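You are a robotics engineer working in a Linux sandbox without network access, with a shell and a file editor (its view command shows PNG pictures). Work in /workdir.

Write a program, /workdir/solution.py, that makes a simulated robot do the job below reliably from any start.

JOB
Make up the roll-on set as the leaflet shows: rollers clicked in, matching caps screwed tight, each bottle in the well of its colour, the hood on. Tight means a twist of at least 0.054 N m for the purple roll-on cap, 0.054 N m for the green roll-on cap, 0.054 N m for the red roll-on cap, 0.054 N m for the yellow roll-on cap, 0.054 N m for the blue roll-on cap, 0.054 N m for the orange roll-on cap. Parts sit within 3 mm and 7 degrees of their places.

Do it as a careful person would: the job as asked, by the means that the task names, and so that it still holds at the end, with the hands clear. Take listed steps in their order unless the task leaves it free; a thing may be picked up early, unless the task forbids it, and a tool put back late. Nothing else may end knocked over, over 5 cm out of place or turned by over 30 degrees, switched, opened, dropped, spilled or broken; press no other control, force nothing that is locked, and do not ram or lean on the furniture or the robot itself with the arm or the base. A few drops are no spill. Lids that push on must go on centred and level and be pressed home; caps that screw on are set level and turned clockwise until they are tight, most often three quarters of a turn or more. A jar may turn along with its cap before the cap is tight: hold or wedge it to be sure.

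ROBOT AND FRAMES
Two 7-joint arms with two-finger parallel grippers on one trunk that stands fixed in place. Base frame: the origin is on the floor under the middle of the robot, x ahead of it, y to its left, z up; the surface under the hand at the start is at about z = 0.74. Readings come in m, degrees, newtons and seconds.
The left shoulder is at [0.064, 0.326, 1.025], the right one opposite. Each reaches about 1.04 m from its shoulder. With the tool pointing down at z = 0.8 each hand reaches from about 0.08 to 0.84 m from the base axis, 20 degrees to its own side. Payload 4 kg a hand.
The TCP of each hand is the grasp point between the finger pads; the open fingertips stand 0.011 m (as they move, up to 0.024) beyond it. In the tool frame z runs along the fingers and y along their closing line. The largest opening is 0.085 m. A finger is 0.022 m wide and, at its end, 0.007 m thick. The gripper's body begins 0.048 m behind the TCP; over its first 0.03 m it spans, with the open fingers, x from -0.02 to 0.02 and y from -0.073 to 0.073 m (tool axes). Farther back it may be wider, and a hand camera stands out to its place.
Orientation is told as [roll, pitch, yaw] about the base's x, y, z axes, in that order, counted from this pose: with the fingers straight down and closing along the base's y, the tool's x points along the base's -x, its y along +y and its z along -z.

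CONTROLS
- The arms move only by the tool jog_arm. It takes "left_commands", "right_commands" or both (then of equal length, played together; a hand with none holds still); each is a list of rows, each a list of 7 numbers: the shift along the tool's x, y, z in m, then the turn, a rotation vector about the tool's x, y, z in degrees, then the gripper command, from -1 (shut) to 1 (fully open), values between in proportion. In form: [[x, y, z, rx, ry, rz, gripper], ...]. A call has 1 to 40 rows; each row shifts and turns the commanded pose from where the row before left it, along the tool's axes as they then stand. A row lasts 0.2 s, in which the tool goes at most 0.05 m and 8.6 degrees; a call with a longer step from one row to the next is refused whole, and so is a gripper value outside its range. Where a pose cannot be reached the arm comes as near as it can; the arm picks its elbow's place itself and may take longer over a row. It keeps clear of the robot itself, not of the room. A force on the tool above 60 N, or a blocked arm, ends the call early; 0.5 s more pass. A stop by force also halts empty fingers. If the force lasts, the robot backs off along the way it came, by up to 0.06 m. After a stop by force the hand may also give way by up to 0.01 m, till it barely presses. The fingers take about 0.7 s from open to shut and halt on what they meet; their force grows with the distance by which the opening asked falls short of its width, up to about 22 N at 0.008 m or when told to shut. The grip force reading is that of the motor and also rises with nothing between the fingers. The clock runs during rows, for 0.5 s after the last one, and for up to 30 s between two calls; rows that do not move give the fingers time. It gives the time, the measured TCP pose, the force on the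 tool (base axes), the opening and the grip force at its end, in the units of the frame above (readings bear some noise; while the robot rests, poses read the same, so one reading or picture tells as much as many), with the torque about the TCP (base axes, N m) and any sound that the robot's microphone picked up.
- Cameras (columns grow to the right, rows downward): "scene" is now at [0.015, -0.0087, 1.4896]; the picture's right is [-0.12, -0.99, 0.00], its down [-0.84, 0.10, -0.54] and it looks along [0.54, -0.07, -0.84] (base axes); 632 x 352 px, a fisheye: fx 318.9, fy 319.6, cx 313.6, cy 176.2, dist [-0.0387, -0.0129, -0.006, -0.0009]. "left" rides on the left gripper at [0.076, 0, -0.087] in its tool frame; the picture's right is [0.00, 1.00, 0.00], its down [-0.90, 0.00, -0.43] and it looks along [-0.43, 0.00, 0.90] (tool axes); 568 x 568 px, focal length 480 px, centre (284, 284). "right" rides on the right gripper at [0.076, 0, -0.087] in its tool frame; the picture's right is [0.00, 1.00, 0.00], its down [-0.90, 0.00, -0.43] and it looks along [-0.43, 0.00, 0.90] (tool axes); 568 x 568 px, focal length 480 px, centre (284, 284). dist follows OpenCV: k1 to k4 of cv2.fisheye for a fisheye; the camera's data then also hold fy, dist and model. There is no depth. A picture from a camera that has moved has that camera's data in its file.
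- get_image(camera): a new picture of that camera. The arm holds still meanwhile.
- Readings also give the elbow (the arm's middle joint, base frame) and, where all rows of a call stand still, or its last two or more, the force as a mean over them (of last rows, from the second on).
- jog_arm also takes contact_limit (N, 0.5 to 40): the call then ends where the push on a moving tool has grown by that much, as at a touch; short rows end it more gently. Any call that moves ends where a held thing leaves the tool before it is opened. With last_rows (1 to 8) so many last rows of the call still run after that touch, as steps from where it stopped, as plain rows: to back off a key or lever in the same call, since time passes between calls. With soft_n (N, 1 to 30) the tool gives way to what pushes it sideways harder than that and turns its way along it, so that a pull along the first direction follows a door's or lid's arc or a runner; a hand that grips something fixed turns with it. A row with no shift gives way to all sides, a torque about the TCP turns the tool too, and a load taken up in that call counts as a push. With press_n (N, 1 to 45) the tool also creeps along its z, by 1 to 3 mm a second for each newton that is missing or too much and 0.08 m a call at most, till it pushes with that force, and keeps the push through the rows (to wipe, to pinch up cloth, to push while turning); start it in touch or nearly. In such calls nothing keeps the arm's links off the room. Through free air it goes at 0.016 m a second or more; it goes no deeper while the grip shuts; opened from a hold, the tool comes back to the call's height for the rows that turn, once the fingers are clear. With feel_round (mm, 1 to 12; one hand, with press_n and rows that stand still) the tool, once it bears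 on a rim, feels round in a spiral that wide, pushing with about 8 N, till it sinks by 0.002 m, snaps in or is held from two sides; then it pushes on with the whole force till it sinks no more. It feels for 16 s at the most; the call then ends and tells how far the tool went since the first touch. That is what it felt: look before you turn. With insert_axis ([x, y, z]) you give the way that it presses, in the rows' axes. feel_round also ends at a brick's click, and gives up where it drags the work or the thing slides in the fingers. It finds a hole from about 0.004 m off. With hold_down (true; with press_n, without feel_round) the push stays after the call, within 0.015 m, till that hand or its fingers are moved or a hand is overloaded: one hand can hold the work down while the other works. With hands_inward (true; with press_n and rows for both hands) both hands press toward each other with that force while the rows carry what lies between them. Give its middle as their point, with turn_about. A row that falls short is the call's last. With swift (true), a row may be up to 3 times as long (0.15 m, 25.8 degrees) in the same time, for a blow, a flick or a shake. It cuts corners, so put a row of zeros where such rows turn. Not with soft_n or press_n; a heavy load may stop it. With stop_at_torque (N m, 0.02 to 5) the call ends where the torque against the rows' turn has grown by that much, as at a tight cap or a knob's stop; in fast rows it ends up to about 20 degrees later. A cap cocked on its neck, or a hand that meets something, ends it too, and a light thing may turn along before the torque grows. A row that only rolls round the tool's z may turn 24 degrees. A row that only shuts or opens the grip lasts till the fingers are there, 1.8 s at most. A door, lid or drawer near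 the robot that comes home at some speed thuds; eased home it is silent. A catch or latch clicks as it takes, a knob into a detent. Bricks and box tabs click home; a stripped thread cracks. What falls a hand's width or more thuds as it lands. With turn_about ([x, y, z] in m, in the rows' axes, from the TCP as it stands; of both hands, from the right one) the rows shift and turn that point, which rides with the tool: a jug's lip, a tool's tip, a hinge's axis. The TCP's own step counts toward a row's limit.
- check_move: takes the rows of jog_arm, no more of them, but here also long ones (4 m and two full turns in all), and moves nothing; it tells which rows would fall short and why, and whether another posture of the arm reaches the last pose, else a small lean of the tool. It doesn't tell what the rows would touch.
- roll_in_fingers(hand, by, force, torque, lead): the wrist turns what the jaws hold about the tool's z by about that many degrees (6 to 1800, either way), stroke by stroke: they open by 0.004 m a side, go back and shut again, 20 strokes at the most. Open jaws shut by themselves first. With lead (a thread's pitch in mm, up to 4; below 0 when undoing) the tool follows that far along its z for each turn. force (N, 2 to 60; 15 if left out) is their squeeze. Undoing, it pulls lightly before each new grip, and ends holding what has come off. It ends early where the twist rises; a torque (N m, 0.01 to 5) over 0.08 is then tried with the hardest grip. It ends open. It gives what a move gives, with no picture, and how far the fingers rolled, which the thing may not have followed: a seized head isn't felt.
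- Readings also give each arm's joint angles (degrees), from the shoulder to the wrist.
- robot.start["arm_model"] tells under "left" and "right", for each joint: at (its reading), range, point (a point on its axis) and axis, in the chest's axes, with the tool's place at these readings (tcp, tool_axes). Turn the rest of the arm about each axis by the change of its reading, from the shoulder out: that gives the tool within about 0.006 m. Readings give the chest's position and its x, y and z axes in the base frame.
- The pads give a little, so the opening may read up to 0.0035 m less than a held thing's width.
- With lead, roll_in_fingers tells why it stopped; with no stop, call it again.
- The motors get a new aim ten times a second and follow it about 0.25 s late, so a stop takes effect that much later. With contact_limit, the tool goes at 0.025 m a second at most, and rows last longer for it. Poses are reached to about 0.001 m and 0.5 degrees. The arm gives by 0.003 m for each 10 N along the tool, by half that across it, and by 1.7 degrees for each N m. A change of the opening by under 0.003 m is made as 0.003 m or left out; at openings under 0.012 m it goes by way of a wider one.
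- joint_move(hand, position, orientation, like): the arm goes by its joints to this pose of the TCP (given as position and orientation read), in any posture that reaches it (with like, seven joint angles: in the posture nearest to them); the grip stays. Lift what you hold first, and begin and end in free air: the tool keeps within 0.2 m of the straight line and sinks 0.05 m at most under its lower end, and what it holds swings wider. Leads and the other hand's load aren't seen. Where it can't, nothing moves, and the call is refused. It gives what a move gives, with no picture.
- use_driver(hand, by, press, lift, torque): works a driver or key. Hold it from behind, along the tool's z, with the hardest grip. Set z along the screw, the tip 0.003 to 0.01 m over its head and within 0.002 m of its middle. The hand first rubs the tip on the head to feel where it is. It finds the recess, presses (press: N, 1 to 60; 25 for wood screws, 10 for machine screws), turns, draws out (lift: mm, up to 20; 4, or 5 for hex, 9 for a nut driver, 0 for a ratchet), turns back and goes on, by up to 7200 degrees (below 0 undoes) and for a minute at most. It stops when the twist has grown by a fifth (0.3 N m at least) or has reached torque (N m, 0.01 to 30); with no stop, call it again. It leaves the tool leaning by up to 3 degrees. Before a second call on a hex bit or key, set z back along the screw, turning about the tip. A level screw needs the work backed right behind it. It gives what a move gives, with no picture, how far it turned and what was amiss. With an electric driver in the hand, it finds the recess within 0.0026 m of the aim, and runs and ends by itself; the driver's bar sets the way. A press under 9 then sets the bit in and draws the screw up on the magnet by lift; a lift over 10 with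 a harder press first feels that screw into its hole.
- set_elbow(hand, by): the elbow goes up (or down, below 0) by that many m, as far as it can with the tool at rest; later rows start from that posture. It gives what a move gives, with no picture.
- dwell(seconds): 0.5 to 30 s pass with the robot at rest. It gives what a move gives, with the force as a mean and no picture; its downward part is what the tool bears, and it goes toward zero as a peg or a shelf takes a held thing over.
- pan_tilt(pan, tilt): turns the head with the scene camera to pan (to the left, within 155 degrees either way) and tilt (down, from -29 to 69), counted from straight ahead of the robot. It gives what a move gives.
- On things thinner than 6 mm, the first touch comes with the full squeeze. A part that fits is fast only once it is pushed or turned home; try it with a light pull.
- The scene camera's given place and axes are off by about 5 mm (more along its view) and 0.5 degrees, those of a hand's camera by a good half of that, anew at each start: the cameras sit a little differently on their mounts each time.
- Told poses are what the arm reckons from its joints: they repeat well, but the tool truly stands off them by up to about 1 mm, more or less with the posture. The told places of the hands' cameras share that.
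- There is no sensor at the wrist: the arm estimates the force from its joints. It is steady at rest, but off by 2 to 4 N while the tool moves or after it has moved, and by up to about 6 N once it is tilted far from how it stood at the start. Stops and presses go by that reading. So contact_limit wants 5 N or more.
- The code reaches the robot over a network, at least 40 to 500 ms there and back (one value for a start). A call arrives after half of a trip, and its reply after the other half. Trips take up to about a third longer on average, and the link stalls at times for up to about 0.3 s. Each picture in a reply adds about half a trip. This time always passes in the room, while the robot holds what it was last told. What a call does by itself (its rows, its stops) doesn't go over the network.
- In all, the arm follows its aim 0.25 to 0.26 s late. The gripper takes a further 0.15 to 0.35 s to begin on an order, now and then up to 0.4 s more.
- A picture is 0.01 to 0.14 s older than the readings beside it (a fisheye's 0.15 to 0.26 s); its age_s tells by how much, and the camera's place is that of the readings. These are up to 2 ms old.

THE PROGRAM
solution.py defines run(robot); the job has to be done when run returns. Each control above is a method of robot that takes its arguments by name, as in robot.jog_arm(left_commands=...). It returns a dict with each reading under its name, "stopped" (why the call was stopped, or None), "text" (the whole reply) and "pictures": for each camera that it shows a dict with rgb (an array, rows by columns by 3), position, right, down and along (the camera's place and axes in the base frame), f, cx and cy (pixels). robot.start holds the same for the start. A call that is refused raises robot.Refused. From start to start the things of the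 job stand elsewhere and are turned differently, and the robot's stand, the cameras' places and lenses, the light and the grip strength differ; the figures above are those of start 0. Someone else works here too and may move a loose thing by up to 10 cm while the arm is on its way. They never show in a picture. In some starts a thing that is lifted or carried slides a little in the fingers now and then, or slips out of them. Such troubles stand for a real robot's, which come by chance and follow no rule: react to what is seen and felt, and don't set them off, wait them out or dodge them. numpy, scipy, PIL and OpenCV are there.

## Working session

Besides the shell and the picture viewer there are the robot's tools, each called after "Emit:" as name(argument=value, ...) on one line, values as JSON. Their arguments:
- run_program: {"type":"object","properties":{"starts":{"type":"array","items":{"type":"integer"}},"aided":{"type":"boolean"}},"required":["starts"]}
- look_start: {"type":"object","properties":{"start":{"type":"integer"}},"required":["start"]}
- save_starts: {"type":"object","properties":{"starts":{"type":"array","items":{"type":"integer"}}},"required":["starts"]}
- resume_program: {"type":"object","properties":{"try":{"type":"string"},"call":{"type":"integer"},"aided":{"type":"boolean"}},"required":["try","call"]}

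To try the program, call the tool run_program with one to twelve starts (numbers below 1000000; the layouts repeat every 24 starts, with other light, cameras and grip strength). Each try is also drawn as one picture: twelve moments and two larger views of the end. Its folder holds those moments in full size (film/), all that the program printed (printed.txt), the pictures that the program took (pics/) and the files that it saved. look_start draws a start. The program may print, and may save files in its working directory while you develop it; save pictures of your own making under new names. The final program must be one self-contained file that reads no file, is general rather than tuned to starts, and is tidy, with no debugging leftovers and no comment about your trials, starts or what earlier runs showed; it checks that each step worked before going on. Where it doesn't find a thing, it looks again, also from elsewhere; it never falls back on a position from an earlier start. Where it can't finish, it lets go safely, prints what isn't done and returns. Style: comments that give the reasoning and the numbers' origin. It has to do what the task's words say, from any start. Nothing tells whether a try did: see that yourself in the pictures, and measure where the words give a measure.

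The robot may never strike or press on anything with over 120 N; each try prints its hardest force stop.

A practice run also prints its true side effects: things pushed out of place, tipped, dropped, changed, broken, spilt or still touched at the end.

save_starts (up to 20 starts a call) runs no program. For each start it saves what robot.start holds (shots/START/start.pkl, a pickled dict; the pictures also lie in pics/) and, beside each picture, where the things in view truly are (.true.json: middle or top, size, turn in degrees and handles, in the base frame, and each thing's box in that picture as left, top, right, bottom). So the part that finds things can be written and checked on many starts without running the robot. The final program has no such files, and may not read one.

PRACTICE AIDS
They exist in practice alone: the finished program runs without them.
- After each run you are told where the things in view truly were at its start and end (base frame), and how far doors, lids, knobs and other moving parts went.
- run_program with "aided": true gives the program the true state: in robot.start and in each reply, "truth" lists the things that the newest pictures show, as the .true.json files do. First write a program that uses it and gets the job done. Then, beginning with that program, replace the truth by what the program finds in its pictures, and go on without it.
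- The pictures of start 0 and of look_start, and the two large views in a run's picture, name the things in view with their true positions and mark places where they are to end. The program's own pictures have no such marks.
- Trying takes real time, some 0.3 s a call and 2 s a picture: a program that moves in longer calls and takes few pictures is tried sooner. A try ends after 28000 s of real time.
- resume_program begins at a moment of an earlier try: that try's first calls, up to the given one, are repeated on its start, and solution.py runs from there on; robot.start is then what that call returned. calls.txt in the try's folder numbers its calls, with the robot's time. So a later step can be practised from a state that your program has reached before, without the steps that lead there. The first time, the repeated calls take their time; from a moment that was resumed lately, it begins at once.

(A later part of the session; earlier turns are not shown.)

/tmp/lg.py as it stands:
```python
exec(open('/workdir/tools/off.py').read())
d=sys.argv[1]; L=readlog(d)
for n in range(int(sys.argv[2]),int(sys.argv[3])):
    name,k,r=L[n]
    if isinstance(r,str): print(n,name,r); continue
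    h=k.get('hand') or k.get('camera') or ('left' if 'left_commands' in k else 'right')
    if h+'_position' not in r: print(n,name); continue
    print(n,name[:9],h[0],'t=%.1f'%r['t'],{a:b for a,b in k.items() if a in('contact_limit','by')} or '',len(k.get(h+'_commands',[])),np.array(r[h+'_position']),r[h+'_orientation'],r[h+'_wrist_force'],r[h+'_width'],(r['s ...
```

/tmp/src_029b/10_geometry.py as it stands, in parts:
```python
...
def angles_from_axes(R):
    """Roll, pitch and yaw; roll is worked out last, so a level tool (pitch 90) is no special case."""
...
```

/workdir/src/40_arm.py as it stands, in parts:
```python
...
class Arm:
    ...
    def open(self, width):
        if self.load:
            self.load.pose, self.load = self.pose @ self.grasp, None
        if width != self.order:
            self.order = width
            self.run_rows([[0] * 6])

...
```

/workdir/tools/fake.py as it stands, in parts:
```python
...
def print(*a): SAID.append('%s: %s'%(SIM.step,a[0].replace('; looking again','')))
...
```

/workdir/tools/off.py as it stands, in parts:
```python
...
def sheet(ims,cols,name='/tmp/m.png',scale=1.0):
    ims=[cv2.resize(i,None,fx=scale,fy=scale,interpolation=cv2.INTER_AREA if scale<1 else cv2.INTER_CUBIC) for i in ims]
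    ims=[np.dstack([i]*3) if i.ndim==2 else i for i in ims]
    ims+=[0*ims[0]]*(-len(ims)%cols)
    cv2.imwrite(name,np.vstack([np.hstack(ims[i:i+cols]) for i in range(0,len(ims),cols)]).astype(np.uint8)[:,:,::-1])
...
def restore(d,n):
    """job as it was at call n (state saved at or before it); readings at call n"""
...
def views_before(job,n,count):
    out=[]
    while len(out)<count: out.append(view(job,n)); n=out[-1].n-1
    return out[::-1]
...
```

Emit:
run_program(starts=[45,46,47,50,53,58], aided=true)

```text
start 45: the program ran to its end; ended at 4314 s after 2050 calls; force stops 0; side effects: none; picture: runs/031_start45/film.png
truly, at the start (base frame, m): dark wooden plinth middle [0.605, -0.106, 0.747], turned -89.0 degrees; bamboo well block middle [0.527, -0.013, 0.755], turned 85.0 degrees; purple lavender roll-on bottle middle [0.596, 0.049, 0.771], turned -13.0 degrees; green tea tree roll-on bottle middle [0.407, -0.035, 0.771], turned -34.0 degrees; red rosehip roll-on bottle middle [0.617, 0.117, 0.771], turned -89.0 degrees; yellow chamomile roll-on bottle middle [0.389, 0.029, 0.771], turned -19.0 degrees; blue juniper roll-on bottle middle [0.775, 0.198, 0.771], turned 91.0 degrees; orange neroli roll-on bottle middle [0.672, 0.075, 0.771], turned -175.0 degrees; clear display hood middle [0.711, -0.095, 0.794], turned 81.0 degrees; white roller insert middle [0.494, -0.193, 0.746], turned -126.0 degrees; white roller insert middle [0.74, -0.252, 0.746], turned 138.0 degrees; white roller insert middle [0.745, -0.315, 0.746], turned 99.0 degrees; white roller insert middle [0.521, -0.289, 0.746], turned -90.0 degrees; purple roll-on cap middle [0.528, -0.352, 0.75], turned 14.0 degrees; green roll-on cap middle [0.684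, 0.141, 0.75], turned 116.0 degrees; red roll-on cap middle [0.593, 0.172, 0.75], turned -46.0 degrees
truly, at the end (base frame, m): dark wooden plinth middle [0.606, -0.108, 0.747], turned -88.0 degrees; bamboo well block middle [0.606, -0.108, 0.762], turned -88.0 degrees; purple lavender roll-on bottle middle [0.603, -0.021, 0.788], turned 79.0 degrees; green tea tree roll-on bottle middle [0.603, -0.056, 0.788], turned 58.0 degrees; red rosehip roll-on bottle middle [0.604, -0.091, 0.788], turned -9.0 degrees; yellow chamomile roll-on bottle middle [0.606, -0.126, 0.788], turned 76.0 degrees; blue juniper roll-on bottle middle [0.607, -0.161, 0.788], turned 46.0 degrees; clear display hood middle [0.747, -0.102, 0.763], turned 95.0 degrees; purple roll-on cap middle [0.603, -0.021, 0.822], turned -178.0 degrees; green roll-on cap middle [0.603, -0.056, 0.822], turned -176.0 degrees; red roll-on cap middle [0.604, -0.091, 0.822], turned 171.0 degrees; yellow roll-on cap middle [0.606, -0.126, 0.822], turned -177.0 degrees; blue roll-on cap middle [0.607, -0.161, 0.822], turned -179.0 degrees; orange roll-on cap middle [0.609, -0.195, 0.822], turned -177.0 degrees; ring rest middle [0.545, -0.495, 0.748], turned -90.0 degrees; purple scent flask middle [0.6, -0.58, 0.779], turned -90.0 degrees
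calls 2050 | the right hand met something; looking ag | the hood slipped out of the fingers; loo | the hood is not where it was; looking ag | the fingers did not get the hood; lookin | the fingers did not get the hood; lookin | the hood is not where it was; looking ag | not done: fit the hood

start 46: the program ran to its end; ended at 5210 s after 2446 calls; force stops 0; side effects: none; picture: runs/031_start46/film.png
truly, at the start (base frame, m): dark wooden plinth middle [0.675, -0.04, 0.747], turned -90.0 degrees; bamboo well block middle [0.482, 0.019, 0.755], turned -152.0 degrees; purple lavender roll-on bottle middle [0.424, 0.172, 0.771], turned -168.0 degrees; green tea tree roll-on bottle middle [0.556, -0.19, 0.771], turned -126.0 degrees; red rosehip roll-on bottle middle [0.493, 0.153, 0.771], turned 144.0 degrees; yellow chamomile roll-on bottle middle [0.624, 0.111, 0.771], turned 22.0 degrees; blue juniper roll-on bottle middle [0.723, 0.152, 0.771], turned 114.0 degrees; orange neroli roll-on bottle middle [0.802, 0.189, 0.771], turned 104.0 degrees; clear display hood middle [0.79, -0.003, 0.794], turned -87.0 degrees; white roller insert middle [0.567, -0.075, 0.746], turned 4.0 degrees; white roller insert middle [0.554, -0.125, 0.746], turned 79.0 degrees; white roller insert middle [0.765, -0.229, 0.746], turned 68.0 degrees; white roller insert middle [0.697, -0.351, 0.746], turned -53.0 degrees; white roller insert middle [0.435, -0.191, 0.746], turned -29.0 degrees; white roller insert middle [0.734, -0.03, 0.746], turned 6.0 degrees; green roll-on cap middle [0.625, 0.3, 0.75], turned 42.0 degrees
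truly, at the end (base frame, m): dark wooden plinth middle [0.673, -0.041, 0.747], turned -88.0 degrees; bamboo well block middle [0.673, -0.041, 0.762], turned -88.0 degrees; purple lavender roll-on bottle middle [0.67, 0.046, 0.788], turned -77.0 degrees; green tea tree roll-on bottle middle [0.671, 0.011, 0.788], turned -32.0 degrees; red rosehip roll-on bottle middle [0.673, -0.023, 0.788], turned -120.0 degrees; yellow chamomile roll-on bottle middle [0.674, -0.058, 0.788], turned 32.0 degrees; orange neroli roll-on bottle middle [0.677, -0.128, 0.788], turned 36.0 degrees; clear display hood middle [0.478, 0.189, 0.794], turned 179.0 degrees; purple roll-on cap middle [0.67, 0.046, 0.822], turned -177.0 degrees; green roll-on cap middle [0.671, 0.011, 0.822], turned -165.0 degrees; red roll-on cap middle [0.673, -0.023, 0.822], turned -172.0 degrees; yellow roll-on cap middle [0.674, -0.058, 0.822], turned 175.0 degrees; orange roll-on cap middle [0.677, -0.128, 0.822], turned -174.0 degrees; ring rest middle [0.595, -0.445, 0.748], turned -90.0 degrees; tall gold cap middle [0.595, -0.63, 0.757], turned -90.0 degrees; purple scent flask middle [0.65, -0.53, 0.779], turned -90.0 degrees
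calls 2446 | the fingers did not get the roller; look | the hood does not go in; looking again | the hood slipped out of the fingers; loo | the right hand met something; looking ag | the right hand met something; looking ag | the right hand met something; looking ag | not done: fit the yellow bottle

start 47: the program ran to its end; ended at 2614 s after 1333 calls; force stops 0; side effects: none; picture: runs/031_start47/film.png
truly, at the start (base frame, m): dark wooden plinth middle [0.659, -0.087, 0.747], turned -84.0 degrees; bamboo well block middle [0.454, -0.052, 0.755], turned -11.0 degrees; purple lavender roll-on bottle middle [0.594, 0.145, 0.771], turned -108.0 degrees; green tea tree roll-on bottle middle [0.498, 0.275, 0.771], turned 39.0 degrees; red rosehip roll-on bottle middle [0.708, 0.202, 0.771], turned 99.0 degrees; yellow chamomile roll-on bottle middle [0.641, 0.117, 0.771], turned -98.0 degrees; blue juniper roll-on bottle middle [0.699, 0.252, 0.771], turned 117.0 degrees; orange neroli roll-on bottle middle [0.424, 0.196, 0.771], turned 142.0 degrees; clear display hood middle [0.803, -0.084, 0.794], turned -92.0 degrees; white roller insert middle [0.701, -0.23, 0.746], turned 95.0 degrees; white roller insert middle [0.527, -0.263, 0.746], turned 116.0 degrees; white roller insert middle [0.731, -0.15, 0.746], turned 80.0 degrees; white roller insert middle [0.61, -0.369, 0.746], turned 93.0 degrees; white roller insert middle [0.784, -0.235, 0.746], turned -131.0 degrees; white roller insert middle [0.576, -0.22, 0.746], turned 95.0 degrees; purple roll-on cap middle [0.581, -0.432, 0.75], turned 15.0 degrees
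truly, at the end (base frame, m): dark wooden plinth middle [0.66, -0.084, 0.747], turned -84.0 degrees; bamboo well block middle [0.654, -0.027, 0.767], turned -84.0 degrees; purple lavender roll-on bottle middle [0.652, -0.011, 0.793], turned -145.0 degrees; green tea tree roll-on bottle middle [0.656, -0.046, 0.792], turned 135.0 degrees; red rosehip roll-on bottle middle [0.66, -0.081, 0.79], turned -90.0 degrees; yellow chamomile roll-on bottle middle [0.664, -0.116, 0.789], turned -86.0 degrees; blue juniper roll-on bottle middle [0.703, 0.25, 0.771], turned 102.0 degrees; orange neroli roll-on bottle middle [0.424, 0.196, 0.771], turned 142.0 degrees; clear display hood middle [0.803, -0.084, 0.794], turned -92.0 degrees; white roller insert middle [0.701, -0.23, 0.746], turned 95.0 degrees; white roller insert middle [0.527, -0.263, 0.746], turned 116.0 degrees; white roller insert middle [0.731, -0.15, 0.746], turned 80.0 degrees; white roller insert middle [0.576, -0.22, 0.746], turned 95.0 degrees; purple roll-on cap middle [0.581, -0.432, 0.75], turned 15.0 degrees; green roll-on cap middle [0.529, 0.15, 0.75], turned -136.0 degrees; red roll-on cap middle [0.451, 0.018, 0.75], turned 116.0 degrees
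calls 1333 | the block does not go in; looking again | the set is not where it was; looking aga | the set is not where it was; looking aga | the set is not where it was; looking aga | the set is not where it was; looking aga | the set is not where it was; looking aga | not done: fit the blue bottle

start 50: the program ran to its end; ended at 2637 s after 1300 calls; force stops 0; side effects: none; picture: runs/031_start50/film.png
truly, at the start (base frame, m): dark wooden plinth middle [0.675, -0.04, 0.747], turned -90.0 degrees; bamboo well block middle [0.605, 0.019, 0.755], turned -91.0 degrees; purple lavender roll-on bottle middle [0.711, 0.113, 0.771], turned -72.0 degrees; green tea tree roll-on bottle middle [0.653, 0.236, 0.771], turned 44.0 degrees; red rosehip roll-on bottle middle [0.577, 0.257, 0.771], turned 70.0 degrees; yellow chamomile roll-on bottle middle [0.673, 0.309, 0.771], turned -148.0 degrees; blue juniper roll-on bottle middle [0.582, 0.367, 0.771], turned 161.0 degrees; orange neroli roll-on bottle middle [0.61, 0.19, 0.771], turned -41.0 degrees; clear display hood middle [0.765, -0.054, 0.794], turned -100.0 degrees; white roller insert middle [0.789, -0.25, 0.746], turned -86.0 degrees; white roller insert middle [0.508, -0.098, 0.746], turned -56.0 degrees; white roller insert middle [0.541, -0.266, 0.746], turned 107.0 degrees; white roller insert middle [0.593, -0.134, 0.746], turned -42.0 degrees; white roller insert middle [0.531, -0.152, 0.746], turned 170.0 degrees; purple roll-on cap middle [0.583, -0.332, 0.75], turned 18.0 degrees; green roll-on cap middle [0.438, 0.294, 0.75], turned 125.0 degrees
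truly, at the end (base frame, m): dark wooden plinth middle [0.676, -0.037, 0.747], turned -90.0 degrees; bamboo well block middle [0.676, -0.037, 0.762], turned -90.0 degrees; red rosehip roll-on bottle middle [0.675, -0.019, 0.788], turned 157.0 degrees; yellow chamomile roll-on bottle middle [0.676, -0.055, 0.788], turned 143.0 degrees; blue juniper roll-on bottle middle [0.676, -0.089, 0.788], turned 100.0 degrees; orange neroli roll-on bottle middle [0.677, -0.124, 0.788], turned -148.0 degrees; clear display hood middle [0.676, -0.037, 0.808], turned -90.0 degrees; yellow roll-on cap middle [0.676, -0.055, 0.822], turned -72.0 degrees; blue roll-on cap middle [0.676, -0.089, 0.822], turned -176.0 degrees; orange roll-on cap middle [0.677, -0.124, 0.822], turned 179.0 degrees; white neck ring middle [0.595, -0.445, 0.756], turned -90.0 degrees; ring rest middle [0.595, -0.445, 0.748], turned -90.0 degrees; tall gold cap middle [0.595, -0.63, 0.757], turned -90.0 degrees; purple scent flask middle [0.65, -0.53, 0.779], turned -90.0 degrees
calls 1300 | the yellow cap is not where it was; look

start 53: the program ran to its end; ended at 2683 s after 1259 calls; force stops 0; side effects: none; picture: runs/031_start53/film.png
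truly, at the start (base frame, m): dark wooden plinth middle [0.629, 0.002, 0.747], turned -90.0 degrees; bamboo well block middle [0.426, 0.034, 0.755], turned 175.0 degrees; purple lavender roll-on bottle middle [0.57, 0.381, 0.771], turned 156.0 degrees; green tea tree roll-on bottle middle [0.497, 0.285, 0.771], turned 10.0 degrees; red rosehip roll-on bottle middle [0.6, 0.157, 0.771], turned 57.0 degrees; yellow chamomile roll-on bottle middle [0.65, 0.215, 0.771], turned -163.0 degrees; blue juniper roll-on bottle middle [0.412, 0.206, 0.771], turned 173.0 degrees; orange neroli roll-on bottle middle [0.622, 0.279, 0.771], turned 101.0 degrees; clear display hood middle [0.736, -0.02, 0.794], turned -81.0 degrees; white roller insert middle [0.685, -0.305, 0.746], turned 99.0 degrees; white roller insert middle [0.392, -0.124, 0.746], turned 149.0 degrees; white roller insert middle [0.451, -0.134, 0.746], turned 149.0 degrees; white roller insert middle [0.543, -0.037, 0.746], turned -112.0 degrees; white roller insert middle [0.654, -0.342, 0.746], turned 54.0 degrees; white roller insert middle [0.697, -0.196, 0.746], turned 27.0 degrees; purple roll-on cap middle [0.535, -0.099, 0.75], turned -96.0 degrees
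truly, at the end (base frame, m): dark wooden plinth middle [0.631, 0.003, 0.747], turned -90.0 degrees; bamboo well block middle [0.631, 0.003, 0.762], turned -90.0 degrees; red rosehip roll-on bottle middle [0.63, 0.021, 0.788], turned 146.0 degrees; yellow chamomile roll-on bottle middle [0.63, -0.015, 0.788], turned -70.0 degrees; blue juniper roll-on bottle middle [0.631, -0.05, 0.788], turned -102.0 degrees; orange neroli roll-on bottle middle [0.631, -0.085, 0.788], turned -170.0 degrees; clear display hood middle [0.631, 0.002, 0.808], turned -90.0 degrees; yellow roll-on cap middle [0.63, -0.015, 0.822], turned -176.0 degrees; blue roll-on cap middle [0.631, -0.05, 0.822], turned 176.0 degrees; orange roll-on cap middle [0.631, -0.085, 0.822], turned -178.0 degrees; black spray button middle [0.522, -0.52, 0.746], turned -90.0 degrees; white neck ring middle [0.545, -0.395, 0.756], turned -90.0 degrees; tall gold cap middle [0.545, -0.58, 0.757], turned -90.0 degrees; ring rest middle [0.545, -0.395, 0.748], turned -90.0 degrees; purple scent flask middle [0.6, -0.48, 0.779], turned -90.0 degrees; pump holder middle [0.64, -0.568, 0.772], turned -90.0 degrees
calls 1259 |

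start 58: the program ran to its end; ended at 2638 s after 1305 calls; force stops 0; side effects: none; picture: runs/031_start58/film.png
truly, at the start (base frame, m): dark wooden plinth middle [0.625, -0.09, 0.747], turned -90.0 degrees; bamboo well block middle [0.525, -0.09, 0.755], turned -90.0 degrees; purple lavender roll-on bottle middle [0.764, 0.15, 0.771], turned 81.0 degrees; green tea tree roll-on bottle middle [0.387, 0.221, 0.771], turned -139.0 degrees; red rosehip roll-on bottle middle [0.599, 0.202, 0.771], turned 25.0 degrees; yellow chamomile roll-on bottle middle [0.379, 0.012, 0.771], turned -26.0 degrees; blue juniper roll-on bottle middle [0.684, -0.071, 0.771], turned -7.0 degrees; orange neroli roll-on bottle middle [0.454, -0.029, 0.771], turned 35.0 degrees; clear display hood middle [0.735, -0.09, 0.794], turned -90.0 degrees; white roller insert middle [0.571, -0.111, 0.746], turned 95.0 degrees; white roller insert middle [0.706, -0.262, 0.746], turned 65.0 degrees; white roller insert middle [0.403, -0.104, 0.746], turned -5.0 degrees; white roller insert middle [0.58, -0.243, 0.746], turned -141.0 degrees; white roller insert middle [0.669, -0.444, 0.746], turned 61.0 degrees; purple roll-on cap middle [0.447, -0.107, 0.75], turned -22.0 degrees; green roll-on cap middle [0.473, 0.026, 0.75], turned -89.0 degrees
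truly, at the end (base frame, m): dark wooden plinth middle [0.626, -0.09, 0.747], turned -90.0 degrees; bamboo well block middle [0.627, -0.089, 0.762], turned -90.0 degrees; yellow chamomile roll-on bottle middle [0.626, -0.107, 0.788], turned 59.0 degrees; blue juniper roll-on bottle middle [0.626, -0.142, 0.788], turned 82.0 degrees; orange neroli roll-on bottle middle [0.627, -0.177, 0.788], turned 123.0 degrees; clear display hood middle [0.627, -0.089, 0.808], turned -90.0 degrees; purple roll-on cap middle [0.626, -0.002, 0.822], turned 179.0 degrees; green roll-on cap middle [0.626, -0.037, 0.822], turned 177.0 degrees; red roll-on cap middle [0.626, -0.071, 0.822], turned -171.0 degrees; yellow roll-on cap middle [0.626, -0.107, 0.822], turned 177.0 degrees; blue roll-on cap middle [0.626, -0.142, 0.822], turned -180.0 degrees; orange roll-on cap middle [0.627, -0.177, 0.822], turned 179.0 degrees; ring rest middle [0.545, -0.495, 0.748], turned -90.0 degrees; purple scent flask middle [0.6, -0.58, 0.779], turned -90.0 degrees; tall gold cap middle [0.545, -0.68, 0.757], turned -90.0 degrees; gold collar middle [0.625, -0.498, 0.747], turned -90.0 degrees
calls 1305 | the purple bottle is nowhere to be seen;
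```

```bash
cd /workdir; for s in 45 46 47 50 53 58; do echo == $s; grep '!!' runs/031_start$s/notes.txt | grep -v refused | cut -c1-120; grep "real" runs/031_start$s/notes.txt | tail -1; done; grep -v "lead" runs/031_start47/notes.txt | cut -c1-200 | head -60
```

```text
== 45
  !! [105] the right hand met something
  !! [1413] the hood slipped out of the fingers
  !! [1504] the hood is not where it was
  !! [1594] the fingers did not get the hood
  !! [1692] the fingers did not get the hood
  !! [1778] the hood is not where it was
  !! [1873] the fingers did not get the hood
  !! [1964] the hood is not where it was
  !! [2047] the hood is not where it was
fit hood None  (call 2040, t=4261, real 4815, cpu 500)
== 46
  !! [398] the fingers did not get the roller
  !! [1567] the hood does not go in
  !! [1749] the hood slipped out of the fingers
  !! [1836] the right hand met something
  !! [1926] the right hand met something
  !! [2016] the right hand met something
  !! [2093] the yellow bottle is nowhere to be seen
  !! [2200] the yellow bottle is not where it was
  !! [2275] the yellow bottle is nowhere to be seen
  !! [2351] the yellow bottle is nowhere to be seen
  !! [2441] the fingers did not get the yellow bottle
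fit bottle yellow  (call 2426, t=5147, real 5909, cpu 633)
== 47
  !! [172] the block does not go in
  !! [336] the set is not where it was
  !! [566] the set is not where it was
  !! [673] the set is not where it was
  !! [785] the set is not where it was
  !! [892] the set is not where it was
  !! [1000] the set is not where it was
  !! [1108] the set is not where it was
  !! [1217] the set is not where it was
  !! [1324] the set is not where it was
fit bottle blue  (call 1301, t=2524, real 3001, cpu 689)
== 50
  !! [756] the yellow cap is not where it was
fit hood None  (call 1256, t=2557, real 3258, cpu 203)
== 53
fit hood None  (call 1217, t=2600, real 3360, cpu 194)
== 58
  !! [123] the purple bottle is nowhere to be seen
fit hood None  (call 1259, t=2556, real 3335, cpu 253)
survey   (call 0, t=0, real 0, cpu 1)
  missed []
  stock block(0.455,-0.052), plinth(0.660,-0.088), hood(0.803,-0.084), purple cap(0.581,-0.432L), green cap(0.529,0.150L), red cap(0.451,0.018L), yellow cap(0.486,-0.352L), blue cap(0.737,-0.196L), or
fit block None  (call 78, t=142, real 334, cpu 88)
  locate [90] block contrast 0.75 err [0.6 0.6 0.3] yaw 0.2 tilt 0
  align [95] moved [-0.2  0.3 -0.4] yaw -0.06 contrast 0.70 err [ 0.3 -0.2 -0.4] yaw 0.4 tilt 0
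  plan block (0.455,-0.051) right (0, 0, 0) cost 0.0
  locate [101] block contrast 0.71 err [0.2 0.4 0.2] yaw 0.1 tilt 0
  down [122] 4.8
  down [129] 4.7
  down [135] 8.2
  down [142] 8.2
  down [148] 8.2
  down [158] 8.2
  down [164] 8.5
  down [171] 8.3
  !! [172] the block does not go in
  > the block does not go in; looking again
survey   (call 182, t=328, real 473, cpu 91)
  missed []
  stock block(0.455,-0.051), hood(0.803,-0.084), purple cap(0.581,-0.432L), green cap(0.529,0.150L), red cap(0.451,0.018L), yellow cap(0.486,-0.352L), blue cap(0.737,-0.196L), orange cap(0.792,0.167L)
fit block None  (call 256, t=451, real 620, cpu 163)
  locate [268] block contrast 0.74 err [0.8 0.5 0.4] yaw -0.1 tilt 0
  align [273] moved [-0.2 -0.   0.3] yaw 0.05 contrast 0.72 err [ 0.1 -0.4  0.3] yaw -0.4 tilt 0
  plan block (0.456,-0.050) right (180, 0, 0) cost 1.0
  locate [279] block contrast 0.74 err [-0.4  0.2  0.7] yaw -0.2 tilt 0
  down [300] 3.0
  down [305] 2.6
  lowered [305] [ 0.8 -1.5  2.6]
  align [313] moved [0.3 0.8 0.1] yaw 0.05 contrast 0.62 err [0.4 0.4 0.1] yaw 0.6 tilt 0
fit bottle purple  (call 313, t=575, real 696, cpu 166)
  plan purple bottle (0.595,0.145) left (0, 0, 0) cost 0.0
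  locate [322] purple bottle contrast 0.54 err [ 0.3 -0.5 -0.6] tilt 0
  !! [336] the set is not where it was
  > the set is not where it was; looking again
survey   (call 345, t=645, real 747, cpu 169)
  missed []
  stock hood(0.803,-0.084), purple cap(0.581,-0.432L), green cap(0.530,0.150L), red cap(0.452,0.018L), yellow cap(0.486,-0.352L), blue cap(0.736,-0.196L), orange cap(0.792,0.168L), purple bottle(0.596
fit bottle purple  (call 420, t=771, real 902, cpu 239)
  plan purple bottle (0.596,0.144) left (285, 0, 0) cost 0.1
  locate [429] purple bottle contrast 0.67 err [ 0.2  0.3 -0.4] tilt 0
  align [443] moved [ 2.6 -9.5  0.3] yaw -0.00 contrast 0.54 err [  9.6 -68.2  -5. ] yaw 0.6 tilt 3
  down [448] 5.4
  lowered [448] [-0.   0.2  5.4]
fit bottle green  (call 450, t=852, real 953, cpu 242)
  plan green bottle (0.498,0.275) left (0, 0, 0) cost 0.0
  locate [457] green bottle contrast 0.63 err [-0.1  0.  -0. ] tilt 0
  align [471] moved [-0.8 -2.   0.5] yaw -0.00 contrast 0.59 err [  7.7 -71.2  -5. ] yaw 0.6 tilt 3
  down [479] 4.4
  lowered [479] [-0.3  0.4  4.4]
fit bottle red  (call 481, t=902, real 993, cpu 245)
  plan red bottle (0.708,0.202) left (135, 10, 0) cost 0.6
  locate [488] red bottle contrast 0.62 err [ 0.1 -0.1  0.1] tilt 0
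  align [502] moved [-0.7  0.5  0.2] yaw -0.00 contrast 0.60 err [  7.  -69.7  -5. ] yaw 0.6 tilt 3
  down [507] 2.6
  lowered [507] [ 0.8 -0.2  2.6]
fit bottle yellow  (call 509, t=948, real 1029, cpu 248)
  plan yellow bottle (0.641,0.117) right (45, 10, 0) cost 0.6
  locate [520] yellow bottle contrast 0.36 err [-0.   0.3  0.2] tilt 0
  align [534] moved [0.5 0.  0.4] yaw 0.00 contrast 0.60 err [  7.5 -69.7  -5. ] yaw 0.6 tilt 3
```

```bash
cd /workdir; grep -A60 "^fit hood" runs/031_start46/notes.txt | grep -v lead | cut -c1-220 | head -64; echo; echo ==== 45;  grep -B8 -A22 "hood slipped" runs/031_start45/notes.txt | grep -v lead | cut -c1-220 | head -40
```

```text
fit hood None  (call 1399, t=3043, real 3740, cpu 260)
  align [1411] moved [ 1.2 -0.8  0.3] yaw -0.18 contrast 0.70 err [ 0.7 -0.3  0.3] yaw -0.1 tilt 0
  plan hood (0.790,-0.003) right (90, 20, 0) cost 1.8
  locate [1417] hood contrast 1.00 err [ 0.7 -0.2 -9. ] yaw 0.4 tilt 0
  hood sees 0.27
  down [1439] 22.8
  down [1445] 22.6
  down [1451] 22.9
  down [1457] 24.9
  down [1463] 23.9
  down [1470] 24.2
  down [1479] 23.7
  down [1489] 24.3
  down [1498] 23.6
  down [1504] 24.5
  down [1512] 24.1
  down [1519] 23.8
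  down [1529] 24.5
  down [1539] 24.3
  down [1549] 24.4
  down [1559] 24.5
  down [1565] 24.6
  !! [1567] the hood does not go in
  > the hood does not go in; looking again
survey   (call 1578, t=3409, real 4170, cpu 263)
  missed []
  stock hood(0.787,-0.003)
fit hood None  (call 1653, t=3539, real 4295, cpu 279)
  align [1658] moved [ 0.1 -0.7  0. ] yaw -0.16 contrast 0.74 err [ 0.4 -0.6  0. ] yaw 0.2 tilt 0
  plan hood (0.787,-0.003) right (90, 20, 0) cost 2.6
  locate [1664] hood contrast 0.92 err [ 0.3 -0.  -9.2] yaw 0.5 tilt 0
  hood sees 0.27
  down [1686] 27.4
  down [1696] 31.5
  down [1704] 31.4
  down [1712] 31.2
  down [1722] 31.4
  down [1728] 31.1
  down [1734] 31.2
  down [1744] 31.2
  !! [1749] the hood slipped out of the fingers
  > the hood slipped out of the fingers; looking again
survey   (call 1752, t=3736, real 4492, cpu 280)
  missed ['purple bottle', 'green bottle', 'red bottle', 'yellow bottle']
  landings [('hood', array([ 0.7, -0. ,  0.8]), np.float32(0.86)), ('hood', array([ 0.7, -0. ,  0.8]), np.float32(0.86)), ('hood', array([ 0.7, -0. ,  0.8]), np.float32(0.86)), ('hood', array([0.5, 0.4, 0.8]), np.float32
  stock hood(0.655,-0.041), yellow bottle(0.596,-0.625)
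fit bottle yellow  (call 1825, t=3860, real 4638, cpu 318)
  plan ASIDE (0.44,0.20) hood (0.655,-0.041) right (0, 0, 0) cost 0.0
  locate [1831] hood contrast 0.74 err [ -6.6   2.1 -14.4] yaw 0.2 tilt 13
  !! [1836] the right hand met something
  > the right hand met something; looking again
survey   (call 1840, t=3919, real 4689, cpu 330)
  missed ['green bottle', 'red bottle', 'orange bottle']
  landings [('hood', array([ 0.7, -0. ,  0.8]), np.float32(1.09)), ('hood', array([ 0.7, -0. ,  0.8]), np.float32(1.1)), ('hood', array([ 0.7, -0.2,  0.8]), np.float32(0.46)), ('hood', array([ 0.7, -0.2,  0.8]), np.float
  stock hood(0.655,-0.043), yellow bottle(0.595,-0.623)
fit bottle yellow  (call 1915, t=4051, real 4837, cpu 365)
  plan ASIDE (0.44,0.20) hood (0.655,-0.043) right (30, 0, 0) cost 0.4
  locate [1921] hood contrast 0.70 err [ -7.4  -1.1 -16.2] yaw 0.2 tilt 13
  !! [1926] the right hand met something
  > the right hand met something; looking again
survey   (call 1930, t=4109, real 4886, cpu 377)
  missed ['red bottle', 'orange bottle']
  landings [('hood', array([ 0.7, -0. ,  0.8]), np.float32(0.99)), ('hood', array([ 0.7, -0. ,  0.8]), np.float32(0.98)), ('hood', array([ 0.7, -0. ,  0.8]), np.float32(0.99)), ('hood', array([ 0.7, -0.6,  0.8]), np.floa
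  stock hood(0.656,-0.041), yellow bottle(0.594,-0.625)

==== 45
     [1372 roll_in_fingers] the twist at the wrist rose to the torque asked for  z=0.8641 F=[0.5, -0.7, -1.8] 323.0
     [1373 roll_in_fingers] the twist at the wrist rose to the torque asked for  z=0.8642 F=[0.7, 0.9, -0.8] 2.0
  align [1380] moved [-0.2 -0.9 -1.5] yaw 0.00 contrast 0.73 err [-0.1  0.  -1.5] tilt 0
fit hood None  (call 1387, t=2944, real 3582, cpu 268)
  align [1399] moved [-0.7 -0.3 -0.2] yaw 0.50 contrast 0.71 err [-0.5  0.2 -0.2] yaw -0.3 tilt 0
  plan hood (0.711,-0.095) right (0, 0, 0) cost 0.0
  locate [1405] hood contrast 0.99 err [-0.  -0.7 -9.3] yaw 0.1 tilt 0
     [1413 jog_arm] stopped in row 5 (right hand): the held thing left the tool; the commanded pose is now the  z=0.8878 F=[-0.6, -1.1, -0.6] 
  !! [1413] the hood slipped out of the fingers
  > the hood slipped out of the fingers; looking again
survey   (call 1417, t=3007, real 3629, cpu 271)
  missed []
  landings [('hood', array([ 0.7, -0.1,  0.8]), np.float32(0.38)), ('hood', array([ 0.7, -0.2,  0.8]), np.float32(0.36)), ('hood', array([ 0.7, -0.1,  0.8]), np.float32(0.3)), ('hood', array([ 0.7, -0.2,  0.8]), np.float
  stock hood(0.722,-0.100)
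fit hood None  (call 1493, t=3138, real 3781, cpu 321)
  align [1498] moved [ 0.2 -0.4 -0.1] yaw -0.16 contrast 0.72 err [-0.5 -0.2 -0.1] yaw -0.3 tilt 0
  plan hood (0.722,-0.100) right (150, 0, 0) cost 0.9
  !! [1504] the hood is not where it was
  > the hood is not where it was; looking again
survey   (call 1507, t=3193, real 3822, cpu 323)
  missed []
  landings [('hood', array([ 0.7, -0.5,  0.8]), np.float32(0.52)), ('hood', array([ 0.7, -0.6,  0.8]), np.float32(0.37)), ('hood', array([ 0.7, -0.1,  0.8]), np.float32(0.36)), ('hood', array([ 0.8, -0.1,  0.8]), np.floa
  stock hood(0.708,-0.494)
fit hood None  (call 1580, t=3316, real 3951, cpu 351)
  plan ASIDE (0.48,0.16) hood (0.708,-0.494) right (165, 0, 0) cost 0.3
  locate [1587] hood contrast 0.20 err [  -9.2 -386.1   42.1] yaw -5.1 tilt 90
  !! [1594] the fingers did not get the hood
  > the fingers did not get the hood; looking again
survey   (call 1598, t=3378, real 3992, cpu 353)
  missed []
  landings [('hood', array([0.4, 0.3, 0.8]), np.float32(0.44)), ('hood', array([0.8, 0. , 0.8]), np.float32(0.35)), ('hood', array([ 0.7, -0.2,  0.8]), np.float32(0.33)), ('hood', array([ 0.7, -0.1,  0.7]), np.float32(0.
  stock hood(0.716,-0.105)
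```

```bash
cd /workdir; export OMP_NUM_THREADS=1; for f in runs/02[3-9]*/notes.txt runs/03*/notes.txt; do awk -v f=$f '/^fit hood/{on=1} on&&/plan /{printf "%s %s %s %s%s%s |", substr(f,6,11),$2,$3,$5,$6,$7} on&&/hood sees/{printf " sees %s", $3} on&&/  down/{printf " %s",$3} on&&/!!/{printf " !!%s %s",$5,$6} END{if(on)print ""}' $f; done | cut -c1-200; python /tmp/lg.py 031_start45 1406 1418;  python /tmp/lg.py 031_start47 280 302 | cut -c1-150
```

```text
023_start0/ hood (0.680,0.320) (0,0,0) | 22.6 22.6 22.6 22.6 -0.5
023_start6/ hood (0.830,-0.120) (90,20,0) | -0.5
023_start8/ hood (0.400,-0.440) (270,10,0) | 23.6 23.6 22.9 0.9
026_start12 hood (0.441,-0.440) (150,0,0) | -0.0
026_start13 hood (0.793,-0.110) (90,20,0) | 22.7 22.7 -0.6
026_start14 hood (0.716,-0.082) (330,0,0) | 23.0 0.5
026_start15 hood (0.815,-0.116) (90,20,0) | !!is not026_start15 hood (0.829,-0.093) (90,20,0) | !!is not026_start15 hood (0.818,-0.059) (90,20,0) | !!is not026_start15 hood (0.816,-0.040) (105,20,0) |
026_start16 hood (0.746,0.026) (90,10,0) | 22.1 22.8 0.4
027_start1/ hood (0.640,0.239) (270,20,0) | 22.4 21.7 -0.8
027_start15 hood (0.836,-0.088) (105,20,0) | -0.0
027_start18 hood (0.745,-0.014) (105,10,0) | 22.8 -0.1
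027_start19 hood (0.717,-0.020) (90,10,0) | -0.0
027_start20 hood (0.756,-0.045) (90,10,0) | 0.0
028_start17 hood (0.520,0.120) (0,0,0) | !!is not !!slipped out028_start17 ASIDE (0.56,0.16) (0.677,-0.135)right(165, |028_start17 hood (0.560,0.160) (285,0,0) | sees [0.37, -0.5
028_start21 hood (0.711,-0.095) (15,0,0) | !!is not !!slipped out !!is not028_start21 hood (0.712,-0.490) (60,10,0) | !!is not028_start21 ASIDE (0.48,0.16) (0.626,-0.123)right(30, | !!is not028_start2
028_start23 hood (0.803,-0.084) (90,20,0) | sees [0.16, !!slipped out028_start23 ASIDE (0.48,0.16) (0.662,-0.091)right(300, |028_start23 hood (0.480,0.160) (180,0,0) | !!is not028_start23 hood (0.480,
028_start26 hood (0.360,-0.441) (285,10,0) | !!slipped out028_start26 hood (0.360,-0.441) (270,10,0) | sees [0.31, 22.1 -0.5
030_start51 hood (0.750,-0.080) (90,10,0) | sees 0.31 22.2 22.9 -0.2
030_start52 hood (0.522,0.241) (90,10,0) | sees 0.33 22.3 -0.7
030_start55 hood (0.560,0.320) (0,0,0) | sees 0.27 -1.0
030_start57 hood (0.360,0.160) (0,0,0) | !!slipped out030_start57 hood (0.453,0.085) (285,0,0) | sees 0.47 -0.3
030_start59 hood (0.763,-0.136) (90,10,0) | sees 0.29 0.4
031_start45 hood (0.711,-0.095) (0,0,0) | !!slipped out031_start45 hood (0.722,-0.100) (150,0,0) | !!is not031_start45 ASIDE (0.48,0.16) (0.708,-0.494)right(165, | !!did not031_start45 hood (0.716,-0.
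031_start46 hood (0.790,-0.003) (90,20,0) | sees 0.27 22.8 22.6 22.9 24.9 23.9 24.2 23.7 24.3 23.6 24.5 24.1 23.8 24.5 24.3 24.4 24.5 24.6 !!does not031_start46 hood (0.787,-0.003) (90,20,0) | sees 0.
031_start50 hood (0.764,-0.054) (120,10,0) | sees 0.26 -0.2
031_start53 hood (0.736,-0.020) (90,10,0) | sees 0.34 0.2
031_start58 hood (0.735,-0.090) (90,10,0) | sees 0.33 -0.5
1406 jog_arm r t=2986.7  6 [ 0.7113 -0.0958  0.9176] [0.2, 0.0, 81.1] [1.8, -0.5, 0.3] 0.0328  
1407 jog_arm r t=2988.1  3 [ 0.7107 -0.0955  0.8863] [0.2, 0.1, 81.2] [0.5, 1.4, -1.0] 0.0328  
1408 jog_arm r t=2990.0 {'contact_limit': 8} 6 [ 0.7113 -0.0962  0.8629] [-0.4, -0.1, 81.2] [0.3, -1.0, 0.8] 0.0328  
1409 jog_arm r t=2991.1  2 [ 0.7106 -0.0958  0.8606] [0.1, -0.3, 81.1] [0.2, -0.2, 0.4] 0.0328  
1410 jog_arm r t=2992.3  2 [ 0.7111 -0.0961  0.8589] [0.3, 0.2, 81.2] [0.8, 0.1, 0.7] 0.0328  
1411 jog_arm r t=2993.4  2 [ 0.7107 -0.0962  0.8574] [-0.2, -0.1, 80.8] [1.3, 0.3, 0.8] 0.0328  
1412 jog_arm r t=2994.8  1 [ 0.7106 -0.0961  0.8572] [-0.2, -0.1, 80.8] [1.0, 0.4, 0.7] 0.018  
1413 jog_arm r t=2996.7  5 [ 0.7107 -0.0961  0.8878] [-0.2, -0.1, 80.8] [-0.6, -1.1, -0.6] 0.0 stopped in row 5 (right hand): the held thing left 
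1414 jog_arm r t=2998.0  3 [ 0.711  -0.0959  0.9176] [-0.2, -0.1, 80.8] [1.0, 0.2, 0.0] 0.0  
1415 joint_mov r t=3001.8  0 [ 0.5907 -0.3967  0.994 ] [-7.0, -23.7, 104.3] [0.1, -0.3, 0.0] 0.0  
1416 joint_mov r t=3006.0  0 [ 0.3296 -0.4703  1.0397] [0.0, 15.0, 160.1] [1.2, -1.5, -0.2] 0.0  
1417 jog_arm r t=3007.1  2 [ 0.3305 -0.4693  1.04  ] [0.0, 14.9, 160.0] [1.1, -1.6, -0.7] 0.0  
280 jog_arm r t=526.9  4 [ 0.4543 -0.051   0.837 ] [0.0, -0.1, -11.4] [0.4, 1.1, 2.0] 0.0544  
281 jog_arm r t=527.9  2 [ 0.4546 -0.0505  0.8076] [-0.1, 0.2, -10.9] [-0.7, 1.0, -0.1] 0.0544  
282 jog_arm r t=529.8 {'contact_limit': 8} 6 [ 0.4544 -0.0516  0.783 ] [0.0, -0.2, -11.4] [0.2, 0.0, 0.2] 0.0544  
283 jog_arm r t=530.9  2 [ 0.4543 -0.0502  0.7819] [0.0, -0.2, -10.9] [0.0, -0.6, 0.4] 0.0544  
284 jog_arm r t=531.9  2 [ 0.4545 -0.0504  0.7798] [-0.1, 0.3, -11.4] [-0.3, 0.2, 1.1] 0.0544  
285 jog_arm r t=533.0  2 [ 0.4544 -0.0512  0.7771] [0.0, -0.2, -10.9] [-0.6, -0.3, 0.8] 0.0544  
286 jog_arm r t=534.9  1 [ 0.4546 -0.0511  0.7773] [0.0, -0.2, -10.9] [-0.5, -0.5, 1.1] 0.0384  
287 jog_arm r t=536.6  5 [ 0.454  -0.0507  0.8077] [0.0, -0.1, -10.9] [0.4, 0.8, -2.9] 0.0384  
288 jog_arm r t=537.9  3 [ 0.4545 -0.0515  0.8668] [-0.1, 0.0, -10.9] [-1.6, -0.1, -2.3] 0.0384  
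289 joint_mov r t=541.7  0 [ 0.6591 -0.0851  0.8656] [-0.1, -0.1, -83.1] [-1.8, -0.4, -0.9] 0.0384  
290 jog_arm r t=543.0  3 [ 0.6592 -0.0861  0.8211] [0.1, 0.0, -83.6] [-0.9, -1.0, -2.2] 0.0384  
291 jog_arm r t=544.1  2 [ 0.6591 -0.0846  0.8022] [0.1, 0.0, -83.6] [-1.4, 1.0, -1.0] 0.0384  
292 jog_arm r t=545.2  2 [ 0.6593 -0.0857  0.7978] [0.1, 0.0, -83.6] [-1.8, 0.8, -0.8] 0.0384  
293 jog_arm r t=546.2  2 [ 0.6585 -0.0859  0.7954] [-0.4, -0.1, -83.1] [-1.2, 0.5, 0.0] 0.0384  
294 jog_arm r t=547.3  2 [ 0.6596 -0.0854  0.7936] [0.1, 0.3, -83.6] [-1.6, -0.9, 0.2] 0.0384  
295 jog_arm r t=548.4  2 [ 0.6585 -0.0857  0.7936] [0.0, 0.0, -83.3] [-1.2, -0.6, -1.2] 0.0384  
296 jog_arm r t=549.5  2 [ 0.6596 -0.0856  0.793 ] [0.0, 0.0, -83.3] [-1.2, -0.6, -0.9] 0.0384  
297 jog_arm r t=550.5  2 [ 0.6586 -0.0845  0.7937] [0.1, 0.0, -83.3] [-0.4, -1.1, -1.8] 0.0384  
298 jog_arm r t=551.6  2 [ 0.6596 -0.0856  0.7934] [0.0, -0.2, -83.8] [-0.9, -0.2, -1.6] 0.0384  
299 jog_arm r t=553.2 {'contact_limit': 6} 8 [ 0.6601 -0.0857  0.7911] [0.1, 0.0, -83.8] [-0.8, -0.3, 0.5] 0.0381 stopped in row 5 (right hand): the f
300 jog_arm r t=554.9 {'contact_limit': 6} 7 [ 0.659  -0.0856  0.7866] [0.1, 0.4, -83.4] [-0.1, 0.6, 1.3] 0.0381 stopped in row 5 (right hand): the fo
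301 jog_arm r t=556.4  4 [ 0.659  -0.086   0.7941] [-0.1, 0.2, -83.4] [-0.6, -0.9, -3.0] 0.0381  
```

```bash
cd /workdir; export OMP_NUM_THREADS=1; python - <<'E'
exec(open('/workdir/tools/off.py').read())
ims=[]
job=restore('031_start46',1399)
V=views_before(job,1436,3); ims+=[v.rgb for v in V]
for v in V: print(v.n,[(t['name'][:12],t['centre'],t['yaw'],t.get('tilt')) for t in v.truth if 'hood' in t['name'] or 'plinth' in t['name']], v.tool.p, angles_from_axes(v.tool.R))
V=views_before(job,1683,1); ims+=[v.rgb for v in V]
for v in V: print(v.n,[(t['name'][:12],t['centre'],t['yaw'],t.get('tilt')) for t in v.truth if 'hood' in t['name'] or 'plinth' in t['name']], v.tool.p, angles_from_axes(v.tool.R))
job=restore('031_start47',256)
V=views_before(job,313,4); ims+=[v.rgb for v in V[1:3]]
for v in V: print(v.n,[(t['name'][:12],t['centre'],t['yaw'],t.get('tilt')) for t in v.truth if 'block' in t['name'] or 'plinth' in t['name']])
sheet(ims,3,scale=0.75)
E
```

```text
1415 [('dark wooden ', [0.677, -0.039, 0.747], -90.0, 0), ('clear displa', [0.79, -0.003, 0.794], -87.0, 0)] [0.745  0.029  0.9935] [-2.2791426704115085e-17, 20.1, -176.2]
1417 [('dark wooden ', [0.677, -0.039, 0.747], -90.0, 0), ('clear displa', [0.79, -0.003, 0.794], -87.0, 0)] [ 0.748  -0.0409  0.9933] [-1.299126570831235e-16, 20.100000000000005, -176.6]
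1429 [('dark wooden ', [0.677, -0.039, 0.747], -90.0, 0), ('clear displa', [0.677, -0.039, 0.919], -90.0, 0)] [ 0.6721 -0.0396  0.9842] [-0.09999999999999999, 19.900000000000002, 180.0]
1676 [('dark wooden ', [0.673, -0.04, 0.747], -88.0, 0), ('clear displa', [0.674, -0.041, 0.92], -88.0, 0)] [ 0.6687 -0.0411  0.9856] [-0.1000000000000001, 19.900000000000002, -177.9]
277 [('dark wooden ', [0.659, -0.085, 0.747], -83.0, 0), ('bamboo well ', [0.455, -0.051, 0.755], -11.0, 0)]
279 [('dark wooden ', [0.659, -0.085, 0.747], -83.0, 0), ('bamboo well ', [0.455, -0.051, 0.755], -11.0, 0)]
311 [('dark wooden ', [0.659, -0.085, 0.747], -84.0, 0), ('bamboo well ', [0.653, -0.027, 0.767], -84.0, 3)]
313 [('dark wooden ', [0.659, -0.085, 0.747], -84.0, 0), ('bamboo well ', [0.653, -0.027, 0.767], -84.0, 3)]
```

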